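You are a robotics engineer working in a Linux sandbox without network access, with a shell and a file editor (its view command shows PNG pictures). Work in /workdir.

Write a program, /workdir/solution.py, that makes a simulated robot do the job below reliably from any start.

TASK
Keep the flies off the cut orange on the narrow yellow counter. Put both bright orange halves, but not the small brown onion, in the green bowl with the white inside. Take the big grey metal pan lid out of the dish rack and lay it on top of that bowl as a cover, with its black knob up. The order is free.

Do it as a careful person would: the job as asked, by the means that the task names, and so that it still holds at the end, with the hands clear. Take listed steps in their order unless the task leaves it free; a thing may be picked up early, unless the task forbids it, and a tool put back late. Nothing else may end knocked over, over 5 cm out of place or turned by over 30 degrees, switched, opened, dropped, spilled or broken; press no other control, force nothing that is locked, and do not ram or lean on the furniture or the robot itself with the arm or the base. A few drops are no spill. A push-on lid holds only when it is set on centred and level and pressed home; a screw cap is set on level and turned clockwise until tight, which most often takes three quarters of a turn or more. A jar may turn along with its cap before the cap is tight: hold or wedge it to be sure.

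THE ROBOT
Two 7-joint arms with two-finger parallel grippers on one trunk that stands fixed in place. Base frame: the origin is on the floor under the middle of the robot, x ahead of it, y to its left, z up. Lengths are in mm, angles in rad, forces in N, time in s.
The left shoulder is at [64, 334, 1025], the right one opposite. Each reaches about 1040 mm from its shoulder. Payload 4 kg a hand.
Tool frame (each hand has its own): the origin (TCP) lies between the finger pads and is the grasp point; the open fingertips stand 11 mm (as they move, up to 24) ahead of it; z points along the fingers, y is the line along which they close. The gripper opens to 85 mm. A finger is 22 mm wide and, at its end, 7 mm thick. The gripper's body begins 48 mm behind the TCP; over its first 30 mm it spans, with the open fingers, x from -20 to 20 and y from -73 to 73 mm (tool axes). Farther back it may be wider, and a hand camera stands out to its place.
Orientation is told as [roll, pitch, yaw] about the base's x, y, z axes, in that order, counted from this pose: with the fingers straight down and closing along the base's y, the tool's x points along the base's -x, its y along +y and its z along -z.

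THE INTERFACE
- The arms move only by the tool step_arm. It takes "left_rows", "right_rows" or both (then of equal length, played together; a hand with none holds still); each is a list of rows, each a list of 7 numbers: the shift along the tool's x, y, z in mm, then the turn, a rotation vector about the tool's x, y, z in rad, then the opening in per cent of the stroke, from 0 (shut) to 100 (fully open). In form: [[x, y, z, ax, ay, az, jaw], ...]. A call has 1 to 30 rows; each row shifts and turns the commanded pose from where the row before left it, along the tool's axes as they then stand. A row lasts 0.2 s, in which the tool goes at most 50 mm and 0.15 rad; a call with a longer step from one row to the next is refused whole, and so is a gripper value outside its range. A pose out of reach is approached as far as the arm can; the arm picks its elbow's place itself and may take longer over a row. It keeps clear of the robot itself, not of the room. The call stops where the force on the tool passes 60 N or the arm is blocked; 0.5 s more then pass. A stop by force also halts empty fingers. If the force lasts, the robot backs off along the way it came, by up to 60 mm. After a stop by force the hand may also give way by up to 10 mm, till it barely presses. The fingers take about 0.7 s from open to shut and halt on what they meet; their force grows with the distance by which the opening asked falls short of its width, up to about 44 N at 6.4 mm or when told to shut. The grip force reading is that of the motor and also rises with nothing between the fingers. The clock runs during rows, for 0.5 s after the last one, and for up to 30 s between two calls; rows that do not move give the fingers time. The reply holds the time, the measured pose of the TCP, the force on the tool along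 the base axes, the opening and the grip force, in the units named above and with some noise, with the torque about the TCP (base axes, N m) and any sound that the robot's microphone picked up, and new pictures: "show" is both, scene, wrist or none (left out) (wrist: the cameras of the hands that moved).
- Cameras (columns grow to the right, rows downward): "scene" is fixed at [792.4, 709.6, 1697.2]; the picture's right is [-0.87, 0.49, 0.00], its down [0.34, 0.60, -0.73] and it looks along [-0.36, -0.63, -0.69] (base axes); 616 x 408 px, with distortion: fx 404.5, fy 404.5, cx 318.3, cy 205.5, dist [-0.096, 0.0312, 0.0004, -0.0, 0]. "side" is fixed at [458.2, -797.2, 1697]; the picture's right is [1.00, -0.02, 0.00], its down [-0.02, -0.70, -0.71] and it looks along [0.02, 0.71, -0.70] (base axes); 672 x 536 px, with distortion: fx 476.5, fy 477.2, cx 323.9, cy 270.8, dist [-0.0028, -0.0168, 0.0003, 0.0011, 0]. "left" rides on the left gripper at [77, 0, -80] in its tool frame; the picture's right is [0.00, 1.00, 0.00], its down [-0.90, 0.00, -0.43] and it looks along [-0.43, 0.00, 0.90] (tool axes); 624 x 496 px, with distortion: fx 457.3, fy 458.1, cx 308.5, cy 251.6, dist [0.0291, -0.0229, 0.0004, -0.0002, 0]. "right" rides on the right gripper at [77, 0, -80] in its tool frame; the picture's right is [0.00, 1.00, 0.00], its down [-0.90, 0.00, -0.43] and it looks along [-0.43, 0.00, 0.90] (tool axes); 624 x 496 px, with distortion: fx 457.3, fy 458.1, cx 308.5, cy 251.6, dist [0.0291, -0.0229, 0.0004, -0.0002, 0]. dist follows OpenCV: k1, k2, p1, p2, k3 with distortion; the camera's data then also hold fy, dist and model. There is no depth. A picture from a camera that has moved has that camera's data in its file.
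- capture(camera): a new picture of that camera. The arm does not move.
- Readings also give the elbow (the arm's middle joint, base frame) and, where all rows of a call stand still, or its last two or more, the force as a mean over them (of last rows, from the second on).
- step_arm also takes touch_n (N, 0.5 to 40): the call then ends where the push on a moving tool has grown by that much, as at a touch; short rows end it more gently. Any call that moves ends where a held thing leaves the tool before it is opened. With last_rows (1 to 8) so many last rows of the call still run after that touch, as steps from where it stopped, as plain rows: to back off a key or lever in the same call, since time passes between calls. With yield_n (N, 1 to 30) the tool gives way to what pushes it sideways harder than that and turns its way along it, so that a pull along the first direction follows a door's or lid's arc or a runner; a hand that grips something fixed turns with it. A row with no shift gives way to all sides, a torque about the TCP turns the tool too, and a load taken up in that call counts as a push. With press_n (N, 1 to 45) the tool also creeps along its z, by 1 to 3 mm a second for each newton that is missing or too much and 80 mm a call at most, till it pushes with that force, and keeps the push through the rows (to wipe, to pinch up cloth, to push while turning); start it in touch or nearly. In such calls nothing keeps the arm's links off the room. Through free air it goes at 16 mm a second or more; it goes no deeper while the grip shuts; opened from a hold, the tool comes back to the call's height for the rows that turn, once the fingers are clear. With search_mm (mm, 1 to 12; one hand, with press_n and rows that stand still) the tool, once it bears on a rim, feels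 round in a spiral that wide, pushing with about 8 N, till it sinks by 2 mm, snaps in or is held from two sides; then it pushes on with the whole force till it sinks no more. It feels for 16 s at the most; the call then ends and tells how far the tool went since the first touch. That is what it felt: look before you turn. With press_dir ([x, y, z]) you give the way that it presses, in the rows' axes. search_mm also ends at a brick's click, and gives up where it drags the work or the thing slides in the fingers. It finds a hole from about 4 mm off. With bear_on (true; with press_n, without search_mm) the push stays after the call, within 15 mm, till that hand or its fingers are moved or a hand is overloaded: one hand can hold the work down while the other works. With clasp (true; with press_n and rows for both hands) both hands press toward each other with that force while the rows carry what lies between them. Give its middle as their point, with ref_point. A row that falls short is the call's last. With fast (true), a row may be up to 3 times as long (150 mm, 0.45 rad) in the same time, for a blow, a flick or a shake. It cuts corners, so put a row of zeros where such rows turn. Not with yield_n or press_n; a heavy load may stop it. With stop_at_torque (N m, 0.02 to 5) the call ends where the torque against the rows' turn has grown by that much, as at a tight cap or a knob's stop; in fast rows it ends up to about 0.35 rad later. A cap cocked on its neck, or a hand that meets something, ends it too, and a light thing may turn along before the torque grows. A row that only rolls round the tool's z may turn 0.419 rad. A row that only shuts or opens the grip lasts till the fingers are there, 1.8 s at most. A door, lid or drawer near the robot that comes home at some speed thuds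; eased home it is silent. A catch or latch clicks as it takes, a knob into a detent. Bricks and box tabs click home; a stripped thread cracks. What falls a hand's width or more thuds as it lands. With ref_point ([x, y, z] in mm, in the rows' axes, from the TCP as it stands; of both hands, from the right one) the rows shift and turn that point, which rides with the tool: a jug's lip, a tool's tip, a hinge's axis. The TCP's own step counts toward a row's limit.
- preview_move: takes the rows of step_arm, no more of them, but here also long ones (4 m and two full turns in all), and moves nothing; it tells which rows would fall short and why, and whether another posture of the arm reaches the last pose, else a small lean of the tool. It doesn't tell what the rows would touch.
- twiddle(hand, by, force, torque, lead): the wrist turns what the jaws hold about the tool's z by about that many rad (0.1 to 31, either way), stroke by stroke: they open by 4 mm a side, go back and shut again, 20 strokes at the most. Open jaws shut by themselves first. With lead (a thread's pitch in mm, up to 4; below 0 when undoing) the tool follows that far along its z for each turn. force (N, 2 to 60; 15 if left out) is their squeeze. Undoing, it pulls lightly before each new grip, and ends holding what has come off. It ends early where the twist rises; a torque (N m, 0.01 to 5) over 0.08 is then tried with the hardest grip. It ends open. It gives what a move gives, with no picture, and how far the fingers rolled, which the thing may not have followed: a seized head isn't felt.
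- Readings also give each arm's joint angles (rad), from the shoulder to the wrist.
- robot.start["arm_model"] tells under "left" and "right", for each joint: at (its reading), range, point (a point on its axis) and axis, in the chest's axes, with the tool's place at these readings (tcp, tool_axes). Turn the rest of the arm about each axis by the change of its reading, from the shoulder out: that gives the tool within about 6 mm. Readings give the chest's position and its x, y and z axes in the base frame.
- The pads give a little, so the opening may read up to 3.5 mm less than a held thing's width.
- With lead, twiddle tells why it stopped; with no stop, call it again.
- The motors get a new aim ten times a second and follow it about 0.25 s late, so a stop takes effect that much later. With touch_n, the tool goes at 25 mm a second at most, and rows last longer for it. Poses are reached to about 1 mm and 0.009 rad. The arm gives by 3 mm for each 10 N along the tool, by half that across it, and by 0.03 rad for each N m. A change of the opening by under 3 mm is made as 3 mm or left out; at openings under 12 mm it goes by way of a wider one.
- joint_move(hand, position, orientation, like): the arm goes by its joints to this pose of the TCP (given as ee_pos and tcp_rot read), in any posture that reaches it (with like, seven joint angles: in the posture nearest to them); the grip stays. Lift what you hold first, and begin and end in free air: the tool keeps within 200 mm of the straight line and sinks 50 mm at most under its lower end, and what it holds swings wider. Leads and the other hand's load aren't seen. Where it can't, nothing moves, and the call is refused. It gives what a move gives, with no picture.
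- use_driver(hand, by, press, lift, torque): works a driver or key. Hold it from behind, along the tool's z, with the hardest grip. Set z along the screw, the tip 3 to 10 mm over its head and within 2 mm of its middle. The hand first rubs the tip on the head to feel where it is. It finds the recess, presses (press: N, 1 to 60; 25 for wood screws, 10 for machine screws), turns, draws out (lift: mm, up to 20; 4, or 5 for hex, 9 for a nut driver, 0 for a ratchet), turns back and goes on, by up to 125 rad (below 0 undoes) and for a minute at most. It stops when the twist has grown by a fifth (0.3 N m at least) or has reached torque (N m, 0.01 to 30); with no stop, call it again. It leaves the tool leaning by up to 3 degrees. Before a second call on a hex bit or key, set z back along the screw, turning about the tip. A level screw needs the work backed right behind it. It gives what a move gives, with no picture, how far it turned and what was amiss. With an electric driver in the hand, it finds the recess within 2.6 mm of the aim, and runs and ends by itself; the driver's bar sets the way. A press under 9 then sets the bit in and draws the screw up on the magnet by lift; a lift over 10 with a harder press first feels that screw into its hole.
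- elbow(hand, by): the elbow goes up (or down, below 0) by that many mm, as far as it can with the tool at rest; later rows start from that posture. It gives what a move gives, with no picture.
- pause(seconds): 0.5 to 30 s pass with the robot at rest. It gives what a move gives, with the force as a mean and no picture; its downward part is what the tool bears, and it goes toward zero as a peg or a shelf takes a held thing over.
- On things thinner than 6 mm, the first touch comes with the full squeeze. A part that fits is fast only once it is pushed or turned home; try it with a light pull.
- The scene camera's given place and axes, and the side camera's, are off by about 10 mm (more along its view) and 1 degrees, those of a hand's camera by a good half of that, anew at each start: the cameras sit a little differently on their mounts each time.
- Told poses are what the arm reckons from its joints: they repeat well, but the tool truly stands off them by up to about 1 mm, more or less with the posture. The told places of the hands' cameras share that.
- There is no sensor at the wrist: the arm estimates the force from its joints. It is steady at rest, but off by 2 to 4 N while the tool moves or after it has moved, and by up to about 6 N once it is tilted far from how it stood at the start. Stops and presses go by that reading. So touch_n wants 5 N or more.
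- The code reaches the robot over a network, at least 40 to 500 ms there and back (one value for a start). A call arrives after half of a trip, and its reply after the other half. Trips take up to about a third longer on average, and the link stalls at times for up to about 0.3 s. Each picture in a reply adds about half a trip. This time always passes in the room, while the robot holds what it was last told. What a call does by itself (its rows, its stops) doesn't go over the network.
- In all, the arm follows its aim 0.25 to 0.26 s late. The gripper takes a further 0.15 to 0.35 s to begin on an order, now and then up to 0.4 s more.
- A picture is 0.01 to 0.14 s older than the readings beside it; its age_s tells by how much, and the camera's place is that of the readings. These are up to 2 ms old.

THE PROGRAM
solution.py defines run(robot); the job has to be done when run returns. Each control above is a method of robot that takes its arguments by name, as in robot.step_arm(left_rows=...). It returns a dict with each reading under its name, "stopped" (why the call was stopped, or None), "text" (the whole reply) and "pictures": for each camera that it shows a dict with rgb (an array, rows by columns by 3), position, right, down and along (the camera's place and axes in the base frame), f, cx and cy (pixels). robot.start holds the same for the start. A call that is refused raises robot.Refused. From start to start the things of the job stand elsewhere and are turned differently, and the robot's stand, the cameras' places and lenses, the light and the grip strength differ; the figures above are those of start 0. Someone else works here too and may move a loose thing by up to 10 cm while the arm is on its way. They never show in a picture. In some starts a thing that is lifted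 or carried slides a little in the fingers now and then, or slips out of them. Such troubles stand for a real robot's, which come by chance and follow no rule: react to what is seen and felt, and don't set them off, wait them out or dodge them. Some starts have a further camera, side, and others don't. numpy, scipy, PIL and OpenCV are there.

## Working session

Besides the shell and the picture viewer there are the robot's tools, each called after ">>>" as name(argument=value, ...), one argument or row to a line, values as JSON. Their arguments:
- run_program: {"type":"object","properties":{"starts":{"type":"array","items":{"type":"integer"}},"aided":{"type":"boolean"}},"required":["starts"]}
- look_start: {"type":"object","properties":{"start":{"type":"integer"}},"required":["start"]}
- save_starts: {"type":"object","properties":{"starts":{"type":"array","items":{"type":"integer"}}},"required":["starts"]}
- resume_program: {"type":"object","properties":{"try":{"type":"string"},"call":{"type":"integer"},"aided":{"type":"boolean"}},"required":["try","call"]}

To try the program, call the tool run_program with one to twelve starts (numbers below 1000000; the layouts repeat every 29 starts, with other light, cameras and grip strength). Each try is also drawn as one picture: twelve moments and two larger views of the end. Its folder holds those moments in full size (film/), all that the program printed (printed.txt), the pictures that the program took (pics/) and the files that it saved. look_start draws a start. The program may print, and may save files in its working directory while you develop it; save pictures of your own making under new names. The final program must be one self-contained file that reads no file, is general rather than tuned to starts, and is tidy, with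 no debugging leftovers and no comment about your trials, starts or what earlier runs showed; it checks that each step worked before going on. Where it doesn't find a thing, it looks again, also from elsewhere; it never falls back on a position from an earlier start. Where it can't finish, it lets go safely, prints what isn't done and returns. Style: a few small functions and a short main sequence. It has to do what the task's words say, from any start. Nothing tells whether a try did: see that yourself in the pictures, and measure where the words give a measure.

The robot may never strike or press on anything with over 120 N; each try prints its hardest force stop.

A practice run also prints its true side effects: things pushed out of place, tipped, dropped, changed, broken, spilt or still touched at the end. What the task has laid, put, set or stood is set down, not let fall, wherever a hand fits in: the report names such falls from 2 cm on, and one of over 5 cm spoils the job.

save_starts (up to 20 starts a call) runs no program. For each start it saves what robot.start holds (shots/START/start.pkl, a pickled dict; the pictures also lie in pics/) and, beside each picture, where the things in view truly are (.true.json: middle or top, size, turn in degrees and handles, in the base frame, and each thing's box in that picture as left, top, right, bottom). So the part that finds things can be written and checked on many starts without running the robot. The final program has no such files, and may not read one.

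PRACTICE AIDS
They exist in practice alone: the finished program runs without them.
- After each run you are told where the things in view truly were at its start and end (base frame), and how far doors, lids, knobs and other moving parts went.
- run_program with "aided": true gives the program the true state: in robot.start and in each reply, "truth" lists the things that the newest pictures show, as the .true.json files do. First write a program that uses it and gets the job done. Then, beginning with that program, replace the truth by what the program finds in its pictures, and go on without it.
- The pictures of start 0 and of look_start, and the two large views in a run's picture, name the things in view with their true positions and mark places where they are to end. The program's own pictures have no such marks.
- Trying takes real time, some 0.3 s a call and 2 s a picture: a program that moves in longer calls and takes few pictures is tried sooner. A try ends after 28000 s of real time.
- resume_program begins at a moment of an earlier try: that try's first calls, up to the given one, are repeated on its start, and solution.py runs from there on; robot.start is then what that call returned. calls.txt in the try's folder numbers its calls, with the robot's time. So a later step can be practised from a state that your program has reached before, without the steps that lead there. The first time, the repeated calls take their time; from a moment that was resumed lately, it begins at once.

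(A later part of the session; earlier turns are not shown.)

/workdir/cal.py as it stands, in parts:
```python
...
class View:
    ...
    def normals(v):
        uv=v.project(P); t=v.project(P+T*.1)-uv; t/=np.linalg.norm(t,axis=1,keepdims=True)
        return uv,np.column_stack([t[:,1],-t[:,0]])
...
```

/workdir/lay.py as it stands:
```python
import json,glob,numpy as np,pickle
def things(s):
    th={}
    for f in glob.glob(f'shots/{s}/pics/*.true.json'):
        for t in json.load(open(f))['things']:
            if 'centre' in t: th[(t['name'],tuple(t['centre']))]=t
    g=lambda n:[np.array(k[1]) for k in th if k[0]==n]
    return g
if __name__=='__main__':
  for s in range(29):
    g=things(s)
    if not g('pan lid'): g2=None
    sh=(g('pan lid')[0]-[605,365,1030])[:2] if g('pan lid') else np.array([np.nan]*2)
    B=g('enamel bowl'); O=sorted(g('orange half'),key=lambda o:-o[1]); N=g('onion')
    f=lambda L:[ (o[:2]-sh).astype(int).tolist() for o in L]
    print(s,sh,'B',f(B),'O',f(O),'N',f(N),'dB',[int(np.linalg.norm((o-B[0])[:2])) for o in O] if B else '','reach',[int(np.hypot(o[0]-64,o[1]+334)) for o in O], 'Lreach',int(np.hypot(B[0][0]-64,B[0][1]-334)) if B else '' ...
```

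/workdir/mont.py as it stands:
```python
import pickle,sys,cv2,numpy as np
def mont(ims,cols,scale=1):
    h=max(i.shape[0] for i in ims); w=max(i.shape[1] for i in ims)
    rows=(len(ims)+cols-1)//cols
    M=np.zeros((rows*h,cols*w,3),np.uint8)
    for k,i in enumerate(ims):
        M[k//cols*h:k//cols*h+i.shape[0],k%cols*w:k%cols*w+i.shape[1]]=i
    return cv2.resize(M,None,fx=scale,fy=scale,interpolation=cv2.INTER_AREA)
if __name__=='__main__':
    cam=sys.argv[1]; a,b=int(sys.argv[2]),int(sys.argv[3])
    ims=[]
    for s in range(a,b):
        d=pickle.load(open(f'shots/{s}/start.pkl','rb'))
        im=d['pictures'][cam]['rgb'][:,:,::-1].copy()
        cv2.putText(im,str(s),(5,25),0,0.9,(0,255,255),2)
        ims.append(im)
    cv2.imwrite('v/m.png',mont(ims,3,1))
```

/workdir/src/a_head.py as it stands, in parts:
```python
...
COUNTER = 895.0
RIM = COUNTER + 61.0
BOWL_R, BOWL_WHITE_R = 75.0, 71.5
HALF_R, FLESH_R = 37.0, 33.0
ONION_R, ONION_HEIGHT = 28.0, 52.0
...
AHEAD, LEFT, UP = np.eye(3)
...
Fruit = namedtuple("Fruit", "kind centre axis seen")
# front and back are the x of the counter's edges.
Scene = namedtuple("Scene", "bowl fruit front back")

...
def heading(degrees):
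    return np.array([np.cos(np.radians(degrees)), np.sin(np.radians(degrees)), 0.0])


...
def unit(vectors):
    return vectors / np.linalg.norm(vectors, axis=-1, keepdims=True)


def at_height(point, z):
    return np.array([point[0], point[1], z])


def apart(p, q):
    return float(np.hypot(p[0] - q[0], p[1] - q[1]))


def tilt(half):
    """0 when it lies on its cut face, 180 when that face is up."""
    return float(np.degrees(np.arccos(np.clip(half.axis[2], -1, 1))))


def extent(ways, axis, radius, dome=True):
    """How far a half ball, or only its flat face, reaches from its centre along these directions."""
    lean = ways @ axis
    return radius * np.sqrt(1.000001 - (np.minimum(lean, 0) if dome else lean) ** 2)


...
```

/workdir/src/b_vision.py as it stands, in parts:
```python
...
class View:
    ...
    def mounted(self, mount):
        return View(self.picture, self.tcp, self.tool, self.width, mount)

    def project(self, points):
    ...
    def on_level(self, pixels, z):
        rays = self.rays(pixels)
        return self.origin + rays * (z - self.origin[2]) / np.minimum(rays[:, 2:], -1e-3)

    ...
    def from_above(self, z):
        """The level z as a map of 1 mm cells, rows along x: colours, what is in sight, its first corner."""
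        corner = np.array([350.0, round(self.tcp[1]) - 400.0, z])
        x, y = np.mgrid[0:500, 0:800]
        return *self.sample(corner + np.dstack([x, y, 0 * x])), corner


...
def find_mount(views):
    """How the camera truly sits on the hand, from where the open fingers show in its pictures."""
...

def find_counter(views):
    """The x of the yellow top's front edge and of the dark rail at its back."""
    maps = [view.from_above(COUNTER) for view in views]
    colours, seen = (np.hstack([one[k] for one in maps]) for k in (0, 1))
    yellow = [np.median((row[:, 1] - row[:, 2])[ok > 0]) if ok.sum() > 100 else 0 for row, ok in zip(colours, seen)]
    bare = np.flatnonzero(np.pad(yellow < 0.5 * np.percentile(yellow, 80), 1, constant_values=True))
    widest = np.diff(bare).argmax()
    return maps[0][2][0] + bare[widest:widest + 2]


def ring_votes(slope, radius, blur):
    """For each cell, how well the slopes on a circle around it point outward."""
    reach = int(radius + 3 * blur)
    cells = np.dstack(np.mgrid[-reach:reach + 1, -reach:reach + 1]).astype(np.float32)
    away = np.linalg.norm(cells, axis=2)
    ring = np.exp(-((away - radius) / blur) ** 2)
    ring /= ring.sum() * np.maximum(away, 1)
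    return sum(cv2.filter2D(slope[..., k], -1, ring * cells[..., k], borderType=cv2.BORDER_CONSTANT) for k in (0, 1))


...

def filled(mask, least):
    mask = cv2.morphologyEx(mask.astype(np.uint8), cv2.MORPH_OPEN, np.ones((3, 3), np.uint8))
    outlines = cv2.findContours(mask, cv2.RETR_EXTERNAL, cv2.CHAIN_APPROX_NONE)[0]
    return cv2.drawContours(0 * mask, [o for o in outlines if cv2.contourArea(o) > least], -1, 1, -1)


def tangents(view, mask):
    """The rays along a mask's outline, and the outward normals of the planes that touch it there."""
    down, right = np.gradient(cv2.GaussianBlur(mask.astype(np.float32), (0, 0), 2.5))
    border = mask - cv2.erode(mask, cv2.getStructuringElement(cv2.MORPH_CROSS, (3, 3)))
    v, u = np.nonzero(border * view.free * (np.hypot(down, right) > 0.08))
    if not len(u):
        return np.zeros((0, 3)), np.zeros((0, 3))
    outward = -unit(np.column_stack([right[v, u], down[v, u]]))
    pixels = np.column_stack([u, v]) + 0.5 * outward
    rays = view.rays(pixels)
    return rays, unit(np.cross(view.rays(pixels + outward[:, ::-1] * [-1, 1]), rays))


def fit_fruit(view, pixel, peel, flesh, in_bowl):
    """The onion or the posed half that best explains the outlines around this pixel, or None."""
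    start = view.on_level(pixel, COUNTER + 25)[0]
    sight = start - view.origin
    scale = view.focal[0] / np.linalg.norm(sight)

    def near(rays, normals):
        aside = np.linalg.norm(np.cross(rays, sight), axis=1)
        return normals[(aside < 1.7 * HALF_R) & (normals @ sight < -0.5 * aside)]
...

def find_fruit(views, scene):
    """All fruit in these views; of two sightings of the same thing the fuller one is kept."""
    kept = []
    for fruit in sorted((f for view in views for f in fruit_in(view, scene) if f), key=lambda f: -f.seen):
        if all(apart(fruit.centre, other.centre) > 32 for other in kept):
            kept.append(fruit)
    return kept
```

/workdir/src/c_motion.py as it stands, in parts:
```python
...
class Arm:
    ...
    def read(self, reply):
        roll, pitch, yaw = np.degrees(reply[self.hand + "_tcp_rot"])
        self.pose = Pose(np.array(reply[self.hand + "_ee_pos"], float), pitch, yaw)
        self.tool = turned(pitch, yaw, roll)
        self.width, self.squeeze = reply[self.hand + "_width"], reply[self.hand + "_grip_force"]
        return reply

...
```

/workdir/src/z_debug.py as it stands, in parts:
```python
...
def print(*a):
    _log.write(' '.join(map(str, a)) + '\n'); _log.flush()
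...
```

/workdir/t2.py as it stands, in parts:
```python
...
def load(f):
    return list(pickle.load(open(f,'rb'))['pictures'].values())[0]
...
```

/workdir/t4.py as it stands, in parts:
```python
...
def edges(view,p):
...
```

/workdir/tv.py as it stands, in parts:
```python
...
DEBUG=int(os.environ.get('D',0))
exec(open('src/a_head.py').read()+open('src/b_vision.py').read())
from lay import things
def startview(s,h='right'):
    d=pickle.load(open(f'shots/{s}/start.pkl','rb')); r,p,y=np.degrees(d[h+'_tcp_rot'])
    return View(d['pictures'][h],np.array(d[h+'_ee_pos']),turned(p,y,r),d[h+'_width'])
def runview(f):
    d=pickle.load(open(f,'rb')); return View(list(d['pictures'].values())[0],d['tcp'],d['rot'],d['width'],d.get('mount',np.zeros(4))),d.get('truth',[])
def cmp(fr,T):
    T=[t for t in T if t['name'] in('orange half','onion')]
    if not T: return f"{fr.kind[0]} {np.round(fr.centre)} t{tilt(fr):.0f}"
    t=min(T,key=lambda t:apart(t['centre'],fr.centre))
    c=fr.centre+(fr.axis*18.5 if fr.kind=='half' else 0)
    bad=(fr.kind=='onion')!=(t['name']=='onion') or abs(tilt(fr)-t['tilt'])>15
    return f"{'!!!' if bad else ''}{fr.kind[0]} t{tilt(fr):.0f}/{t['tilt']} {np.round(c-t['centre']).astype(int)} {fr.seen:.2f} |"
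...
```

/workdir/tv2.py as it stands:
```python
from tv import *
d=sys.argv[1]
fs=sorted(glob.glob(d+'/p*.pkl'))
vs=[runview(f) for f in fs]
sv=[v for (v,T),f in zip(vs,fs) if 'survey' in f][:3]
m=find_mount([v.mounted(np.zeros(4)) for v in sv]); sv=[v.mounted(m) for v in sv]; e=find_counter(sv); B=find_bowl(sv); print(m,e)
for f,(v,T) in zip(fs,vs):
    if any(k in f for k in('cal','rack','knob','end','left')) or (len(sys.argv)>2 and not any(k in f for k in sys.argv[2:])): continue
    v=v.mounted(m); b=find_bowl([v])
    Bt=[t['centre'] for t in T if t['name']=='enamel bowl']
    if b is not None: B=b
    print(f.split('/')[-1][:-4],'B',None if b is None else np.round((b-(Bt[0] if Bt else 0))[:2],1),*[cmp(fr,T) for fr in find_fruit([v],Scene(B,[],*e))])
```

```bash
cd /workdir; cat > tv3.py <<'E'
from tv import *
from multiprocessing import Pool
def job(d):
    fs=sorted(glob.glob(d+'/p*.pkl')); out=[]; n=0; seenkeys=set()
    m=[pickle.load(open(f,'rb'))['mount'] for f in fs[3:4]][0]
    sv=[runview(f)[0].mounted(m) for f in fs[:3]]; e=find_counter(sv)
    for f in fs:
        if not f.endswith(('survey.pkl','take.pkl')): continue
        v,T=runview(f); v=v.mounted(m)
        key=(tuple(np.round(v.tcp/10)),str([(t['centre']) for t in T if t['name']=='orange half']))
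        if key in seenkeys: continue
        seenkeys.add(key)
        Bt=[t['centre'] for t in T if t['name']=='enamel bowl']
        if Bt: B=at_height(Bt[0],RIM)
        elif 'B' not in dir(): B=np.array([0,0,RIM])
        F=find_fruit([v],Scene(B,[],*e))
        for t in T:
            if t['name'] not in('orange half','onion'): continue
            c=np.array(t['centre'],float); sc=v.focal[0]/np.linalg.norm(c-v.origin)
            ring=v.project(c)+[heading(a)[:2]*sc*40 for a in range(0,360,10)]
            vis=map_coordinates(v.free,ring.T[::-1],order=0).mean()
            if vis<0.85: continue
            n+=1
            cs=[fr.centre+(fr.axis*18.5 if fr.kind=='half' else 0) for fr in F]
            if not F or min(apart(x,c) for x in cs)>30: out.append(f"{f[5:-4]} MISSING {t['name']} {t['centre']} t{t['tilt']} vis{vis:.2f}"); continue
            k=int(np.argmin([apart(x,c) for x in cs])); fr=F[k]
            if (fr.kind=='onion')!=(t['name']=='onion') or (fr.kind=='half' and (abs(tilt(fr)-t['tilt'])>15 or apart(cs[k],c)>7)):
                out.append(f"{f[5:-4]} {t['name'][:3]} {cmp(fr,[t])} inbowl={int(apart(c,B)<75)}")
    return n,out
if __name__=='__main__':
    ds=sum([sorted(glob.glob(f'runs/{a}*')) for a in sys.argv[1:]],[])
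    with Pool(6) as p: R=p.map(job,ds)
    for n,out in R:
        for o in out: print(o)
    print(sum(len(o) for n,o in R),'bad of',sum(n for n,o in R))
E
nproc; time OMP_NUM_THREADS=1 python3 tv3.py 016 | cut -c1-110
```

```text
2
016_start0/p10_survey ora !!!h t138/180 [7 1 4] 1.19 | inbowl=0
016_start15/p12_take MISSING onion [613.0, -510.0, 921.0] t0 vis1.00
016_start15/p16_take MISSING onion [613.0, -510.0, 921.0] t0 vis1.00
016_start15/p22_survey ora h t175/176 [ 8  0 -7] 1.17 | inbowl=1
016_start15/p26_survey ora h t176/176 [ 9  0 -9] 1.17 | inbowl=1
016_start15/p27_survey ora !!!h t0/180 [18  3  0] 1.18 | inbowl=0
016_start15/p29_take ora !!!o t0/180 [-10  17   7] 1.07 | inbowl=0
016_start15/p34_survey ora h t176/176 [ 8  1 -9] 1.17 | inbowl=1
016_start15/p41_take ora !!!o t0/180 [-10  17   7] 1.07 | inbowl=0
016_start22/p04_take MISSING onion [563.0, -803.0, 921.0] t0 vis1.00
016_start22/p05_survey ora !!!h t136/180 [ 8 -5  5] 1.19 | inbowl=0
016_start22/p18_survey ora !!!h t145/164 [ 1 -6  2] 1.18 | inbowl=0
016_start22/p20_survey ora !!!h t147/164 [ 8  5 -4] 1.19 | inbowl=1
016_start22/p22_survey ora !!!h t0/180 [10 -6  0] 1.18 | inbowl=0
016_start22/p24_survey ora !!!h t147/164 [ 8  5 -4] 1.19 | inbowl=1
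016_start22/p25_take ora !!!o t0/180 [-3 28  7] 1.07 | inbowl=0
016_start22/p29_take MISSING orange half [578.0, -599.0, 914.0] t180 vis1.00
016_start22/p33_take ora !!!o t0/180 [-3 26  7] 1.08 | inbowl=0
016_start22/p41_take ora !!!o t0/180 [-2 27  7] 1.08 | inbowl=0
016_start28/p15_survey ora !!!h t0/164 [12 -1  0] 1.16 | inbowl=0
016_start28/p17_take ora !!!o t0/164 [-9 25  6] 1.07 | inbowl=0
016_start28/p21_take ora !!!o t0/164 [-8 24  6] 1.06 | inbowl=0
016_start6/p04_take ora h t0/0 [  6 -13   0] 1.03 | inbowl=0
016_start6/p08_take MISSING orange half [589.0, -416.0, 914.0] t0 vis0.86
016_start6/p12_take ora h t0/0 [ 13 -21   0] 1.03 | inbowl=0
016_start6/p13_survey ora !!!h t0/179 [13 -9  0] 1.17 | inbowl=0
016_start6/p18_survey ora h t164/164 [ 7  7 -9] 1.17 | inbowl=1
016_start6/p24_survey ora h t164/164 [ 6  6 -7] 1.17 | inbowl=1
016_start6/p26_survey ora h t164/164 [ 7  7 -9] 1.17 | inbowl=1
016_start6/p30_survey ora h t164/164 [  8   7 -10] 1.17 | inbowl=1
016_start6/p31_survey ora !!!h t0/180 [13  6  0] 1.18 | inbowl=0
016_start6/p33_take ora !!!o t0/180 [-9 20  7] 1.07 | inbowl=0
016_start6/p37_take ora !!!h t126/180 [ 5 -8  7] 1.18 | inbowl=0
016_start6/p39_survey ora h t138/139 [  9   8 -12] 1.17 | inbowl=1
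016_start6/p39_survey ora !!!h t70/172 [ -6 -11  19] 1.17 | inbowl=1
016_start6/p45_survey ora h t139/139 [ 13  12 -17] 1.17 | inbowl=1
016_start6/p45_survey ora !!!h t70/172 [ -6 -10  18] 1.17 | inbowl=1
016_start7/p13_survey ora !!!h t116/180 [ 6 -3 10] 1.17 | inbowl=0
016_start7/p32_survey ora !!!o t0/104 [ 7 -1 -5] 1.18 | inbowl=0
016_start7/p40_survey ora !!!h t0/180 [16 -1  0] 1.18 | inbowl=0
016_start7/p43_take ora !!!o t0/180 [-4 27  7] 1.08 | inbowl=0
41 bad of 253
real	0m23.107s
user	0m42.794s
sys	0m0.793s
```

```bash
cd /workdir; for s in 0 6 7 15 22 28; do echo "## $s"; grep -B6 -A1 "^ r.*held thing left" runs/016_start$s/log.txt | grep -E "^ r|  T " | sed -E 's/ \| pan .*//; s/onio \[[^]]*\] t0 \| //; s/enam \[[^]]*\] t0 \| //; s/, /,/g; s/ q\[[^]]*\]//; s/stopped in row ([0-9]+).*/SLIP row \1/' | cut -c1-100 | grep -B2 -A1 SLIP | grep -v "^--"; done
```

```text
## 0
 r  5  [596,-333,987] p-35 y-40 w66.8/64 g13.6 F[-3,1,-2] t42 
     T oran [601,-338,983] t0 | oran [580,-461,914] t0
 r 30  [570,-322,985] p0 y-125 w64.0/64 g0.0 F[-1,1,0] t46 SLIP row 18
     T oran [591,-260,914] t0 | oran [580,-461,914] t0
 r  5  [576,-452,986] p-42 y-61 w65.5/61 g23.3 F[-3,2,-2] t210 
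     T oran [577,-159,921] t180 | oran [581,-462,983] t0
 r 19  [571,-396,985] p38 y-105 w61.6/61 g0.2 F[1,0,-2] t214 SLIP row 13
     T oran [577,-159,921] t180 | oran [581,-354,914] t0
## 6
     T oran [530,-231,914] t0 | oran [589,-416,914] t0
 r  3  [527,-227,918] p-42 y-60 w66.0/61 g18.8 F[3,1,5] t36 
 r  5  [528,-228,987] p-42 y-60 w60.7/61 g0.0 F[3,-1,1] t38 SLIP row 5
     T oran [533,-235,914] t0 | oran [589,-416,914] t0
 r  5  [586,-413,986] p-42 y-50 w66.4/61 g19.2 F[3,0,0] t146 
     T oran [576,12,922] t164 | oran [589,-416,983] t0
 r 28  [577,-368,984] p8 y-124 w60.7/61 g0.1 F[2,0,0] t151 SLIP row 19
     T oran [576,12,922] t164 | oran [613,-322,914] t0
 r  5  [608,-320,985] p-42 y-40 w67.5/64 g12.3 F[1,0,-1] t177 
     T oran [576,12,922] t164 | oran [613,-323,983] t1
 r 27  [576,-304,984] p0 y-55 w64.0/64 g0.0 F[2,0,1] t179 SLIP row 9
     T oran [576,12,922] t164 | oran [530,-260,914] t0
## 7
 r  5  [633,-430,1005] p0 y-112 w68.4/64 g17.5 F[0,-1,-2] t104 
     T oran [627,-448,995] t104 | oran [589,-806,914] t0
 r 11  [620,-434,990] p47 y-107 w64.4/64 g0.0 F[1,1,0] t107 SLIP row 7
     T oran [640,-458,915] t162 | oran [589,-806,914] t0
 r  3  [629,-416,937] p-0 y-70 w68.4/64 g18.2 F[-1,-1,2] t182 
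     T oran [629,-415,914] t179 | oran [589,-806,914] t0
 r  5  [629,-415,1006] p0 y-70 w64.0/64 g0.1 F[0,-1,-1] t184 SLIP row 5
     T oran [628,-405,915] t165 | oran [589,-806,914] t0
## 15
 r  3  [588,-356,917] p-42 y-61 w67.7/64 g9.1 F[0,3,2] t39 
 r  3  [588,-356,917] p-42 y-61 w66.6/61 g14.4 F[0,3,3] t41 
 r  5  [587,-357,973] p-42 y-61 w61.2/61 g0.0 F[1,3,0] t42 SLIP row 5
     T oran [590,-359,914] t0 | oran [691,-450,914] t0
 r  5  [586,-354,988] p-42 y-60 w66.6/61 g14.3 F[0,2,-2] t68 
     T oran [590,-360,984] t0 | oran [691,-450,914] t0
 r 28  [600,-344,986] p-12 y-59 w61.2/61 g0.1 F[1,2,0] t69 SLIP row 5
     T oran [571,-330,914] t0 | oran [691,-450,914] t0
 r  5  [594,-413,987] p-42 y-60 w66.6/61 g17.0 F[0,2,-2] t108 
     T oran [598,-419,984] t1 | oran [691,-450,914] t0
 r 27  [624,-312,957] p65 y-120 w60.5/61 g0.0 F[1,-1,0] t114 SLIP row 27
     T oran [581,-363,926] t106 | oran [691,-450,914] t0
## 22
## 28
```

```bash
cd /workdir; cat > t9.py <<'E'
from tv import *
from mont import mont
ims=[]
for name in sys.argv[1:]:
    f=glob.glob(f'runs/{name}*.pkl')[0]; v,T=runview(f)
    t=max([t for t in T if t['name']=='orange half'],key=lambda t:(t['tilt']>90)*1000-np.linalg.norm(v.project(np.array(t['centre']))-[312,230]))
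    p=v.project(np.array(t['centre'])); sc=v.focal[0]/np.linalg.norm(np.array(t['centre'])-v.origin); n=int(sc*130)
    red, green, blue = cv2.GaussianBlur(v.rgb, (0, 0), 0.8).transpose(2, 0, 1)
    hue = (green - blue) / np.maximum(red - blue, 1); rich = (blue < 0.3 * red) & (red > 35)
    body = filled(rich & (hue < 0.66) | rich & (blue < 0.17 * red) & (hue < 0.82), 300)
    ph = np.percentile(hue[rich & (body > 0)], 5)
    cut = filled((cv2.erode(body, np.ones((3, 3), np.uint8)) > 0) & (hue > ph + 0.13) & (blue < 0.25 * red), 200)
    u,w=np.round(p).astype(int); print(name,round(ph,2),v.rgb[w,u],hue[w,u].round(2))
    crop=lambda im:cv2.resize(cv2.getRectSubPix(im,(n,n),(float(p[0]),float(p[1]))),(250,250),interpolation=cv2.INTER_NEAREST)
    ims.append(np.vstack([crop(v.rgb[:,:,::-1].astype(np.uint8).copy()),crop(np.dstack([body*120,cut*255,body*120]).astype(np.uint8)),crop(np.dstack([np.clip((hue-.4)*500,0,255)]*3).astype(np.uint8))]))
cv2.imwrite('v/m.png',np.hstack(ims))
E
python3 t9.py 016_start0/p10 016_start15/p27 016_start15/p29 016_start22/p18 016_start6/p39 016_start7/p32 016_start6/p04
```

```text
016_start0/p10 0.49 [240. 164.  40.] 0.62
016_start15/p27 0.54 [226. 163.  38.] 0.66
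016_start15/p29 0.52 [101.  55.   1.] 0.53
016_start22/p18 0.47 [237. 160.  43.] 0.61
016_start6/p39 0.44 [254. 169.  38.] 0.61
016_start7/p32 0.51 [200. 109.  20.] 0.5
016_start6/p04 0.44 [193. 102.  43.] 0.41
```

View /workdir/v/m.png

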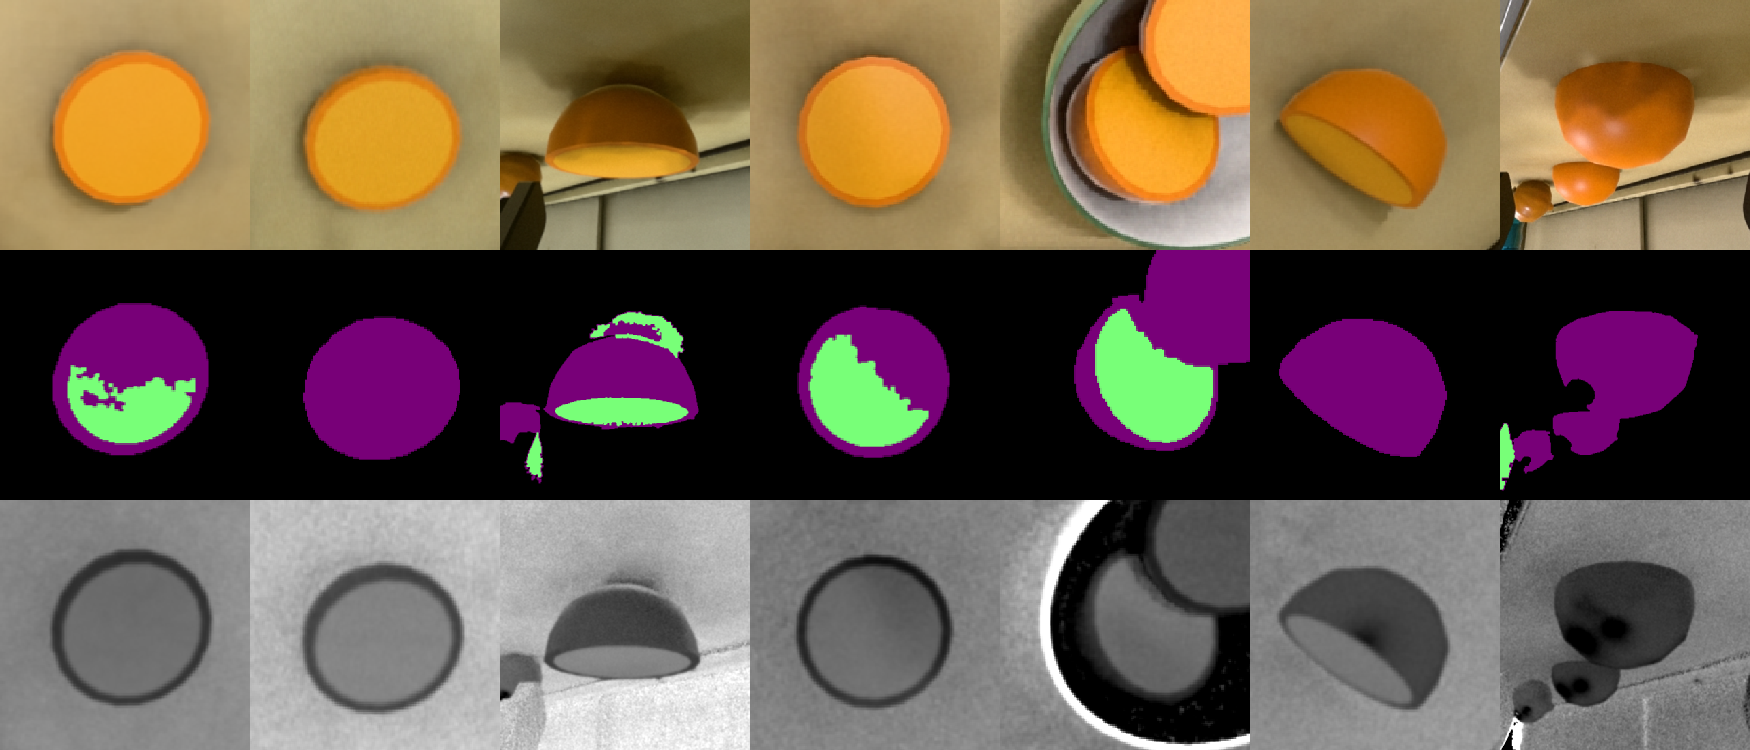

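```bash
cd /workdir; cat > t10.py <<'E'
from tv import *
def lin(v):
    c=cv2.GaussianBlur((v.rgb/255)**2.2,(0,0),0.8); return c
rows=[]
for name in sys.argv[1:]:
    f=glob.glob(f'runs/{name}*.pkl')[0]; v,T=runview(f)
    t=max([t for t in T if t['name']=='orange half'],key=lambda t:(t['tilt']>90)*1000-np.linalg.norm(v.project(np.array(t['centre']))-[312,230]))
    p=v.project(np.array(t['centre'])); sc=v.focal[0]/np.linalg.norm(np.array(t['centre'])-v.origin); n=int(sc*150)
    c=lin(v); red,green,blue=c.transpose(2,0,1)
    hue=(green-blue)/np.maximum(red-blue,1e-3); sat=blue/np.maximum(red,1e-3)
    crop=lambda im:cv2.resize(cv2.getRectSubPix(im,(n,n),(float(p[0]),float(p[1]))),(250,250),interpolation=cv2.INTER_NEAREST)
    cm=lambda a:cv2.applyColorMap(np.clip(a*255,0,255).astype(np.uint8),cv2.COLORMAP_TURBO)
    rows.append(np.vstack([crop(v.rgb[:,:,::-1].astype(np.uint8).copy()),crop(cm(hue/0.8)),crop(cm(sat/0.3))]))
cv2.imwrite('v/m.png',np.hstack(rows))
E
python3 t10.py 016_start0/p10 016_start15/p27 016_start15/p29 016_start22/p04 016_start6/p39 016_start7/p32 016_start6/p04
cat > t11.py <<'E'
from tv import *
for d in sorted(glob.glob('runs/016*')):
    S={k:[] for k in('peel','flesh','onion','top')}
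    fs=sorted(glob.glob(d+'/p*.pkl')); m=pickle.load(open(fs[3],'rb'))['mount']
    for f in fs:
        if not f.endswith(('survey.pkl','take.pkl')): continue
        v,T=runview(f); v=v.mounted(m); c=cv2.GaussianBlur((v.rgb/255)**2.2,(0,0),0.8)
        def px(P):
            q=np.round(v.project(P)).astype(int); ok=(q[:,0]>3)&(q[:,0]<620)&(q[:,1]>3)&(q[:,1]<490); q=q[ok]; q=q[v.free[q[:,1],q[:,0]]>0]; return c[q[:,1],q[:,0]]
        rng=np.random.default_rng(0); disc=rng.normal(size=(200,3)); disc=unit(disc)*rng.random((200,1))**.5
        for t in T:
            C=np.array(t.get('centre',[0,0,0]))
            if t['name']=='onion': S['onion'].append(px(C+disc*18))
            if t['name']=='orange half' and t['tilt']==0: S['peel'].append(px(C+disc*[26,26,8]))
            if t['name']=='orange half' and t['tilt']>175 and C[2]<916: S['flesh'].append(px(C+[0,0,19]+disc*[24,24,0]))
        top=px(np.column_stack([rng.uniform(530,670,300),v.tcp[1]+rng.uniform(-250,100,300),np.full(300,895.)]))
        if len(top)>30: S['top'].append(np.median(top,0)[None])
    print(d[5:],*[f"{k} h{np.round(np.percentile((a[:,1]-a[:,2])/(a[:,0]-a[:,2]),[3,50,97])*100).astype(int)} s{np.round(np.percentile(a[:,2]/a[:,0],[3,50,97])*100).astype(int)}" for k in S if S[k] for a in [np.vstack(S[k])] if len(a)])
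E
python3 t11.py
```

```text
016_start0 peel h[22 25 26] s[ 0  0 11] flesh h[41 42 46] s[0 1 2] onion h[28 33 34] s[ 0  1 24] top h[42 56 63] s[ 6 28 35]
016_start15 peel h[26 28 29] s[ 0  1 18] flesh h[46 47 49] s[0 2 3] onion h[31 37 39] s[ 0  2 34] top h[43 68 74] s[ 8 31 40]
016_start22 peel h[21 24 25] s[0 0 8] flesh h[40 41 42] s[0 1 2] onion h[27 30 33] s[ 0  0 13] top h[46 59 61] s[ 3 28 33]
016_start28 peel h[24 26 27] s[0 0 9] flesh h[42 43 44] s[0 0 1] onion h[31 33 34] s[ 0  1 34] top h[51 63 69] s[13 32 36]
016_start6 peel h[22 25 29] s[ 0  1 15] flesh h[40 42 48] s[1 1 2] onion h[27 32 33] s[ 0  2 28] top h[32 57 59] s[ 9 31 33]
016_start7 peel h[22 25 26] s[0 0 6] flesh h[41 42 43] s[0 1 1] onion h[28 32 34] s[ 0  1 25] top h[48 59 72] s[ 4 30 53]
```

View /workdir/v/m.png

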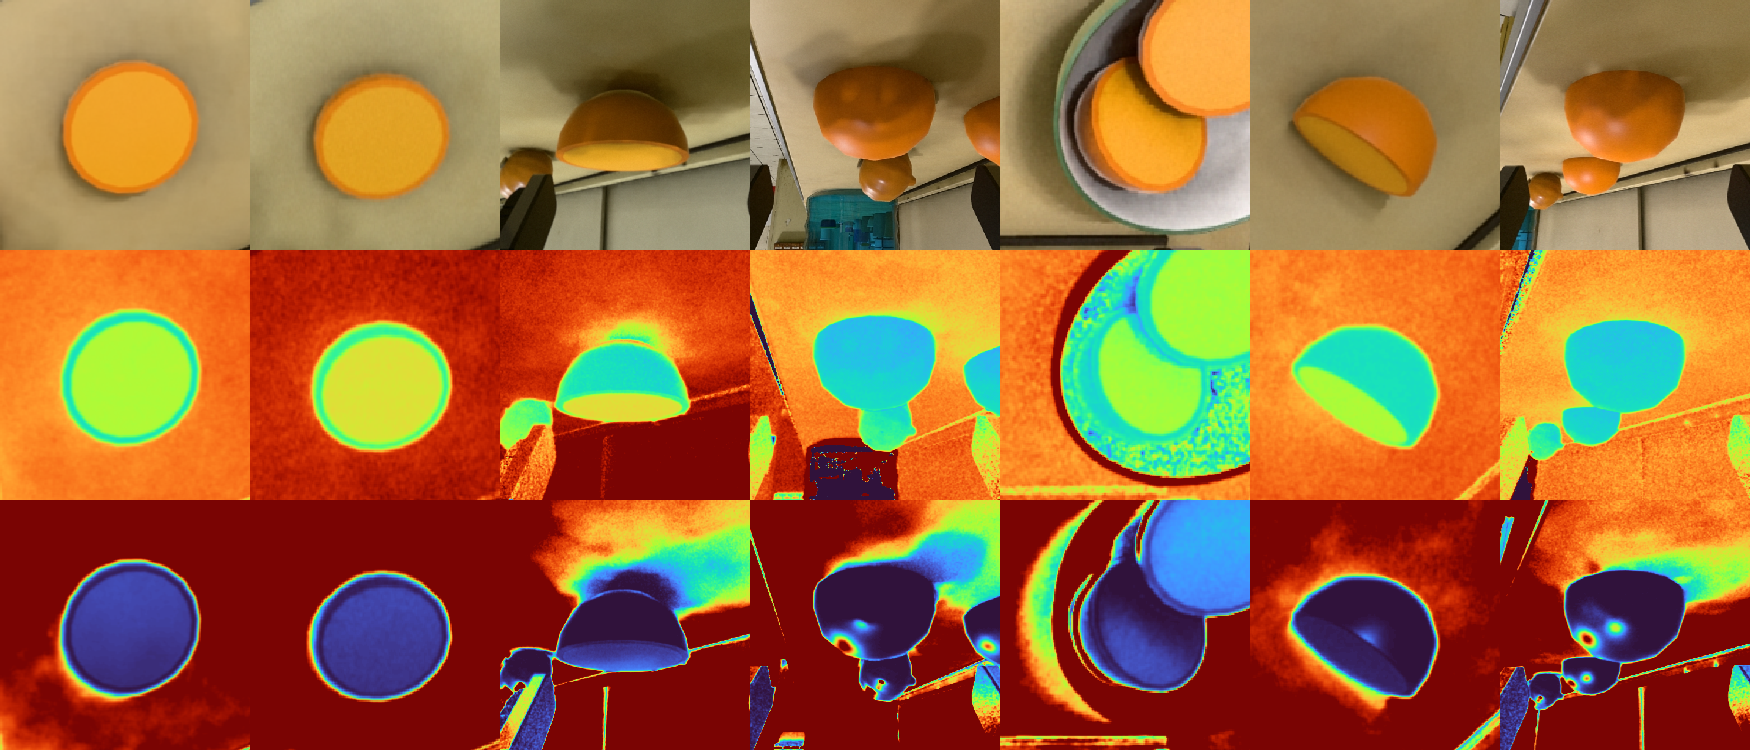

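```bash
cd /workdir; python3 - <<'E'
s=open('src/b_vision.py').read()
a=s.index("def find_counter"); b=s.index("def ring_votes")
s=s[:a]+'''def hue_of(light):
    """Where green lies between blue and red; in linear light, white glints leave that unchanged."""
    red, green, blue = np.moveaxis(light, -1, 0)
    return (green - blue) / np.maximum(red - blue, 1e-3)


def find_counter(views):
    """The x of the yellow top's front edge and of the dark rail at its back, and the top's hue."""
    maps = [view.from_above(COUNTER) for view in views]
    colours, seen = (np.hstack([one[k] for one in maps]) for k in (0, 1))
    rows = np.array([np.median(row[ok > 0], 0) if ok.sum() > 100 else [0, 0, 0] for row, ok in zip(colours, seen)])
    yellow = rows[:, 1] - rows[:, 2]
    bare = np.flatnonzero(np.pad(yellow < 0.5 * np.percentile(yellow, 80), 1, constant_values=True))
    front, back = bare[np.diff(bare).argmax():][:2]
    return maps[0][2][0] + front, maps[0][2][0] + back, np.median(hue_of((rows[front:back] / 255) ** 2.2))


'''+s[b:]
a=s.index("def fit_fruit"); b=s.index("def find_fruit")
s=s[:a]+'''def fit_fruit(view, pixel, peel, flesh, brown, in_bowl):
    """The onion or the posed half that best explains the outlines around this pixel, or None."""
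    start = view.on_level(pixel, COUNTER + 25)[0]
    sight = start - view.origin
    scale = view.focal[0] / np.linalg.norm(sight)

    def near(rays, normals, outward):
        aside = np.linalg.norm(np.cross(rays, sight), axis=1)
        return normals[(aside < 1.6 * HALF_R) & (normals @ sight < -outward * aside)]

    def pose(kind, x):
        if kind == "tilted":
            return at_height(x, COUNTER + x[4]), Rotation.from_rotvec([x[2], x[3], 0]).apply(-UP)
        return at_height(x, COUNTER + (ONION_HEIGHT / 2 if kind == "onion" else 1)), UP

    def misfit(x, kind):
        centre, axis = pose(kind, x)
        gaps = [outer @ (centre - view.origin) + (ONION_R if kind == "onion" else extent(outer, axis, HALF_R))]
        if kind != "tilted":
            return np.concatenate(gaps + [np.full(len(inner), 4.0)])
        gaps.append(inner @ (centre - view.origin) + extent(inner, axis, FLESH_R, dome=False))
        gaps.append(np.full(8, (x[4] - 49) / 12) if in_bowl else np.full(50, x[4] - extent(-UP, axis, HALF_R) - 1))
        return np.concatenate(gaps)

    def cost(fit, kind):
        doubt = 0.6 * ((kind == "onion") != brown)
        if kind == "tilted":
            axis = pose(kind, fit.x)[1]
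            facing = axis @ unit(sight)
            possible = (facing > -0.3 if len(inner) > 50 * scale else facing < 0.35) and (in_bowl or axis[2] < 0.2)
            doubt += 0.12 + 0.1 * min(1 + axis[2], 0.3) if possible else np.inf
        return fit.cost + doubt * len(outer)

    outer, inner = near(*peel, 0.5), near(*flesh, 0.1)
    if len(outer) < 60 * scale:
        return None
    leans = [(0, 0)] + [heading(angle)[:2] * lean for angle in range(0, 360, 90) for lean in (0.5, 1.3)]
    guesses = [("onion", start[:2]), ("dome up", start[:2])] + [("tilted", [*start[:2], *lean, 40]) for lean in leans]
    fits = [(least_squares(misfit, x, args=(kind,), loss="cauchy", f_scale=0.8, max_nfev=40), kind) for kind, x in guesses]
    print('      fruit', np.round(start), brown, len(outer), len(inner), [(k[0], round(cost(f, k) / len(outer), 2)) for f, k in fits[:2]], round(min(cost(f, k) for f, k in fits[2:]) / len(outer), 2)) if DEBUG > 1 else 0
    fit, kind = min(fits, key=lambda pair: cost(*pair))
    if (np.abs(fit.fun[:len(outer)]) < 2.5).sum() < 55 * scale:
        return None
    centre, axis = pose(kind, fit.x)
    ring = view.project(centre) + [heading(angle)[:2] * scale * (HALF_R + 4) for angle in range(0, 360, 10)]
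    seen = map_coordinates(view.free, ring.T[::-1], order=0).mean() - 0.2 * unit(sight)[2]
    return Fruit("onion" if kind == "onion" else "half", centre, axis, seen)


def fruit_in(view, scene):
    """The onion and the orange halves on the counter or in the bowl, as far as this view shows them."""
    light = cv2.GaussianBlur((view.rgb / 255) ** 2.2, (0, 0), 0.8)
    red, pale = light[..., 0], light[..., 2] / (light[..., 0] + 1e-4)
    hue = hue_of(light) / scene.hue  # peel 0.42, onion 0.54, flesh 0.71, counter 1
    skin = (hue < 0.62) & (pale < 0.3) & (red > 0.015)
    cut = filled((hue >= 0.62) & (hue < 0.86) & (pale < 0.07) & (red > 0.1), 100)
    body = filled(skin | (cut > 0), 300)
    peel = tangents(view, body, view.free)
    flesh = tangents(view, cut, view.free * cv2.dilate((skin & (hue < 0.56)).astype(np.uint8), np.ones((7, 7), np.uint8)))
    depth = cv2.distanceTransform(body, cv2.DIST_L2, 5)
    while depth.max() > 10:
        v, u = map(int, np.unravel_index(depth.argmax(), depth.shape))
        core = hue[cv2.circle(0 * body, (u, v), int(0.8 * depth[v, u]), 1, -1) > 0]
        cv2.circle(depth, (u, v), int(1.6 * depth[v, u]), 0, -1)
        spot = view.on_level((u, v), COUNTER + 30)[0]
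        if scene.front - 10 < spot[0] < scene.back + 10:
            brown = np.mean((core > 0.485) & (core < 0.62)) > 0.6
            yield fit_fruit(view, (u, v), peel, flesh, brown, apart(spot, scene.bowl) < BOWL_R)


'''+s[b:]
s=s.replace('''def tangents(view, mask):
    """The rays along a mask's outline, and the outward normals of the planes that touch it there."""''','''def tangents(view, mask, where):
    """The rays along a mask's outline, and the outward normals of the planes that touch it there."""''').replace("border * view.free *","border * where *")
open('src/b_vision.py','w').write(s)
s=open('src/a_head.py').read()
s=s.replace('''# front and back are the x of the counter's edges.
Scene = namedtuple("Scene", "bowl fruit front back")''','''# front and back are the x of the counter's edges, and hue is that of its top in the pictures.
Scene = namedtuple("Scene", "bowl fruit front back hue")''')
open('src/a_head.py','w').write(s)
E
cat > t12.py <<'E'
from tv import *
R=[]
for s in range(40):
    g=things(s); v=startview(s); v=v.mounted(find_mount([v])); sh=g('pan lid')[0][:2]-[605,365]
    c=cv2.GaussianBlur((v.rgb/255)**2.2,(0,0),0.8); h=hue_of(c); rng=np.random.default_rng(0)
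    def px(P):
        q=np.round(v.project(P)).astype(int); ok=(q[:,0]>3)&(q[:,0]<620)&(q[:,1]>3)&(q[:,1]<490); q=q[ok]; q=q[v.free[q[:,1],q[:,0]]>0]; return h[q[:,1],q[:,0]]
    disc=unit(rng.normal(size=(200,3)))*rng.random((200,1))**.5
    top=np.median(px(np.column_stack([rng.uniform(480,660,2000)+sh[0],rng.uniform(-800,-60,2000)+sh[1],np.full(2000,895.)])))
    p=np.concatenate([px(o+disc*[24,24,8]) for o in g('orange half')]); o=np.concatenate([[]]+[px(o+disc*16) for o in g('onion')])
    R.append([top,np.median(p) if len(p)>50 else np.nan,np.median(o) if len(o)>50 else np.nan])
R=np.array(R); print(np.round(np.sort(R[:,0]),2)); print(np.round(np.sort(R[:,1]),2)); print(np.round(np.sort(R[:,1]/R[:,0]),2)); print(np.round(np.sort(R[:,2]/R[:,0]),2)[:10],np.round(np.sort(R[:,2]/R[:,1]),2)[:10])
E
python3 t12.py; sed -i 's/Pool(6)/Pool(2)/' tv3.py; OMP_NUM_THREADS=1 python3 tv3.py 016 | cut -c1-110
```

```text
[0.57 0.58 0.58 0.58 0.58 0.59 0.59 0.6  0.6  0.61 0.62 0.62 0.62 0.62
 0.62 0.62 0.63 0.63 0.63 0.63 0.63 0.63 0.64 0.64 0.65 0.66 0.67 0.67
 0.68 0.69 0.69 0.69 0.69 0.69 0.7  0.7  0.71 0.72 0.75 0.79]
[0.23 0.24 0.24 0.25 0.25 0.25 0.25 0.25 0.25 0.25 0.25 0.25 0.25 0.25
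 0.25 0.26 0.26 0.26 0.26 0.26 0.26 0.26 0.26 0.26 0.26 0.26 0.26 0.27
 0.27 0.27 0.27 0.27 0.27 0.28 0.28 0.28 0.29 0.3   nan  nan]
[0.37 0.37 0.38 0.38 0.38 0.38 0.38 0.39 0.39 0.39 0.39 0.39 0.39 0.39
 0.39 0.39 0.4  0.4  0.4  0.4  0.4  0.4  0.41 0.41 0.41 0.41 0.41 0.41
 0.42 0.42 0.42 0.42 0.42 0.42 0.43 0.43 0.46 0.49  nan  nan]
[0.49 0.49 0.52 0.53 0.53 0.54 0.55 0.56  nan  nan] [1.14 1.26 1.27 1.29 1.29 1.3  1.3  1.33  nan  nan]
016_start15/p04_take ora h t0/0 [ 10 -11   0] 1.04 | inbowl=0
016_start15/p08_take ora h t0/0 [ 10 -11   0] 1.04 | inbowl=0
016_start22/p25_take ora !!!h t155/180 [-2  6  1] 1.07 | inbowl=0
016_start22/p33_take ora !!!h t154/180 [-2  6  1] 1.07 | inbowl=0
016_start22/p41_take ora !!!h t154/180 [-2  6  1] 1.02 | inbowl=0
016_start6/p04_take ora h t0/0 [  6 -15   0] 1.03 | inbowl=0
016_start6/p08_take MISSING orange half [589.0, -416.0, 914.0] t0 vis0.86
016_start6/p12_take MISSING orange half [589.0, -416.0, 914.0] t0 vis1.00
016_start6/p45_survey ora !!!h t75/139 [11 -1  6] 1.17 | inbowl=1
016_start6/p45_survey ora !!!h t71/172 [-11 -16  30] 1.17 | inbowl=1
016_start7/p05_survey ora !!!h t87/104 [-4 13  8] 1.17 | inbowl=0
016_start7/p11_take ora !!!o t0/104 [12  1 -5] 1.18 | inbowl=0
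016_start7/p32_survey ora !!!h t0/104 [ 18   6 -12] 1.18 | inbowl=0
13 bad of 253
```

```bash
cd /workdir; python3 - <<'E'
s=open('src/b_vision.py').read()
a=s.index("def hue_of"); b=s.index("def ring_votes")
s=s[:a]+'''def find_counter(views):
    """The x of the yellow top's front edge and of the dark rail at its back."""
    maps = [view.from_above(COUNTER) for view in views]
    colours, seen = (np.hstack([one[k] for one in maps]) for k in (0, 1))
    yellow = [np.median((row[:, 1] - row[:, 2])[ok > 0]) if ok.sum() > 100 else 0 for row, ok in zip(colours, seen)]
    bare = np.flatnonzero(np.pad(yellow < 0.5 * np.percentile(yellow, 80), 1, constant_values=True))
    return maps[0][2][0] + bare[np.diff(bare).argmax():][:2]


'''+s[b:]
s=s.replace('''def filled(mask''','''def shades(view):
    """Brightness, paleness and hue, in linear light, where white glints leave the hue unchanged."""
    red, green, blue = cv2.GaussianBlur((view.rgb / 255) ** 2.2, (0, 0), 0.8).transpose(2, 0, 1)
    return red, blue / (red + 1e-4), (green - blue) / np.maximum(red - blue, 1e-3)


def find_peel(views):
    """The hue of orange peel in these pictures, or None if they show too little of it."""
    bright, pale, hue = np.hstack([shades(view) for view in views])
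    peel = hue[(bright > 0.1) & (pale < 0.05) & (hue > 0.15) & (hue < 0.36)]
    return np.percentile(peel, 35) if len(peel) > 2000 else None


def filled(mask''')
a=s.index("    light = cv2.GaussianBlur((view.rgb / 255) ** 2.2, (0, 0), 0.8)\n"); b=s.index("    depth = cv2.distanceTransform")
s=s[:a]+'''    bright, pale, hue = shades(view)
    hue = hue / scene.peel  # about 1.3 on the onion, 1.7 on the flesh and 2.4 on the counter
    skin = (hue < 1.47) & (pale < 0.3) & (bright > 0.015)
    cut = filled((hue >= 1.47) & (hue < 2.05) & (pale < 0.07) & (bright > 0.1), 100)
    body = filled(skin | (cut > 0), 300)
    peel = tangents(view, body, view.free)
    flesh = tangents(view, cut, view.free * cv2.dilate(np.uint8(skin & (hue < 1.33)), np.ones((7, 7), np.uint8)))
'''+s[b:]
s=s.replace("(core > 0.485) & (core < 0.62)","(core > 1.14) & (core < 1.47)")
open('src/b_vision.py','w').write(s)
s=open('src/a_head.py').read()
s=s.replace('''and hue is that of its top in the pictures.
Scene = namedtuple("Scene", "bowl fruit front back hue")''','''and peel is the orange's hue in the pictures.
Scene = namedtuple("Scene", "bowl fruit front back peel")''')
open('src/a_head.py','w').write(s)
E
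sed -i 's/e=find_counter(sv)/e=[*find_counter(sv),find_peel(sv)]/' tv3.py tv2.py
cat > t9.py <<'E'
from tv import *
ims=[]
for name in sys.argv[1:]:
    f=glob.glob(f'runs/{name}*.pkl')[0]; v,T=runview(f); fs=sorted(glob.glob(os.path.dirname(f)+'/p*.pkl')); m=pickle.load(open(fs[3],'rb'))['mount']; v=v.mounted(m)
    sv=[runview(g)[0].mounted(m) for g in fs[:3]]; Bt=[t['centre'] for t in T if t['name']=='enamel bowl']
    sc_=Scene(at_height(Bt[0],RIM) if Bt else np.zeros(3),[],*find_counter(sv),find_peel(sv))
    t=max([t for t in T if t['name']=='orange half'],key=lambda t:(90<t['tilt']<175)*1000-np.linalg.norm(v.project(np.array(t['centre']))-[312,230]))
    p=v.project(np.array(t['centre'])); sc=v.focal[0]/np.linalg.norm(np.array(t['centre'])-v.origin); n=int(sc*150)
    M=[]; t0=tangents
    def tangents(view,mask,where): M.append((mask,where)); return t0(view,mask,where)
    print(name); F=find_fruit([v],sc_); tangents=t0
    im=v.rgb[:,:,::-1].astype(np.uint8).copy(); mk=np.dstack([M[0][0]*120,M[1][0]*255,M[0][0]*120]).astype(np.uint8)
    for fr in F:
        b=np.cross(fr.axis,[1,.1,0]); b=unit(b); c=np.cross(fr.axis,b)
        for a in np.arange(0,6.28,.15):
            for q in (fr.centre+37*(b*np.cos(a)+c*np.sin(a)),):
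                cv2.circle(mk,tuple(np.round(v.project(q)).astype(int).tolist()),1,(255,255,255),-1)
    crop=lambda im:cv2.resize(cv2.getRectSubPix(im,(n,n),(float(p[0]),float(p[1]))),(250,250),interpolation=cv2.INTER_AREA)
    ims.append(np.vstack([crop(im),crop(mk)]))
cv2.imwrite('v/m.png',np.hstack(ims))
E
D=2 python3 t9.py 016_start15/p04 016_start6/p04 016_start6/p45 016_start7/p05 016_start7/p11 016_start7/p32 016_start22/p25
```

```text
016_start15/p04
      fruit [ 576. -331.  920.] False 707 0 [('o', np.float64(1.49)), ('d', np.float64(0.71))] 0.95
      fruit [ 607. -500.  920.] True 252 0 [('o', np.float64(0.79)), ('d', np.float64(1.62))] 1.75
      fruit [ 717. -456.  920.] False 198 0 [('o', np.float64(1.41)), ('d', np.float64(0.35))] 1.14
      fruit [ 687. -408.  920.] False 200 0 [('o', np.float64(1.75)), ('d', np.float64(0.34))] 1.11Traceback (most recent call last):
  File "/workdir/t9.py", line 12, in <module>
    im=v.rgb[:,:,::-1].astype(np.uint8).copy(); mk=np.dstack([M[0][0]*120,M[1][0]*255,M[0][0]*120]).astype(np.uint8)
                                                              ~^^^
IndexError: list index out of range
```

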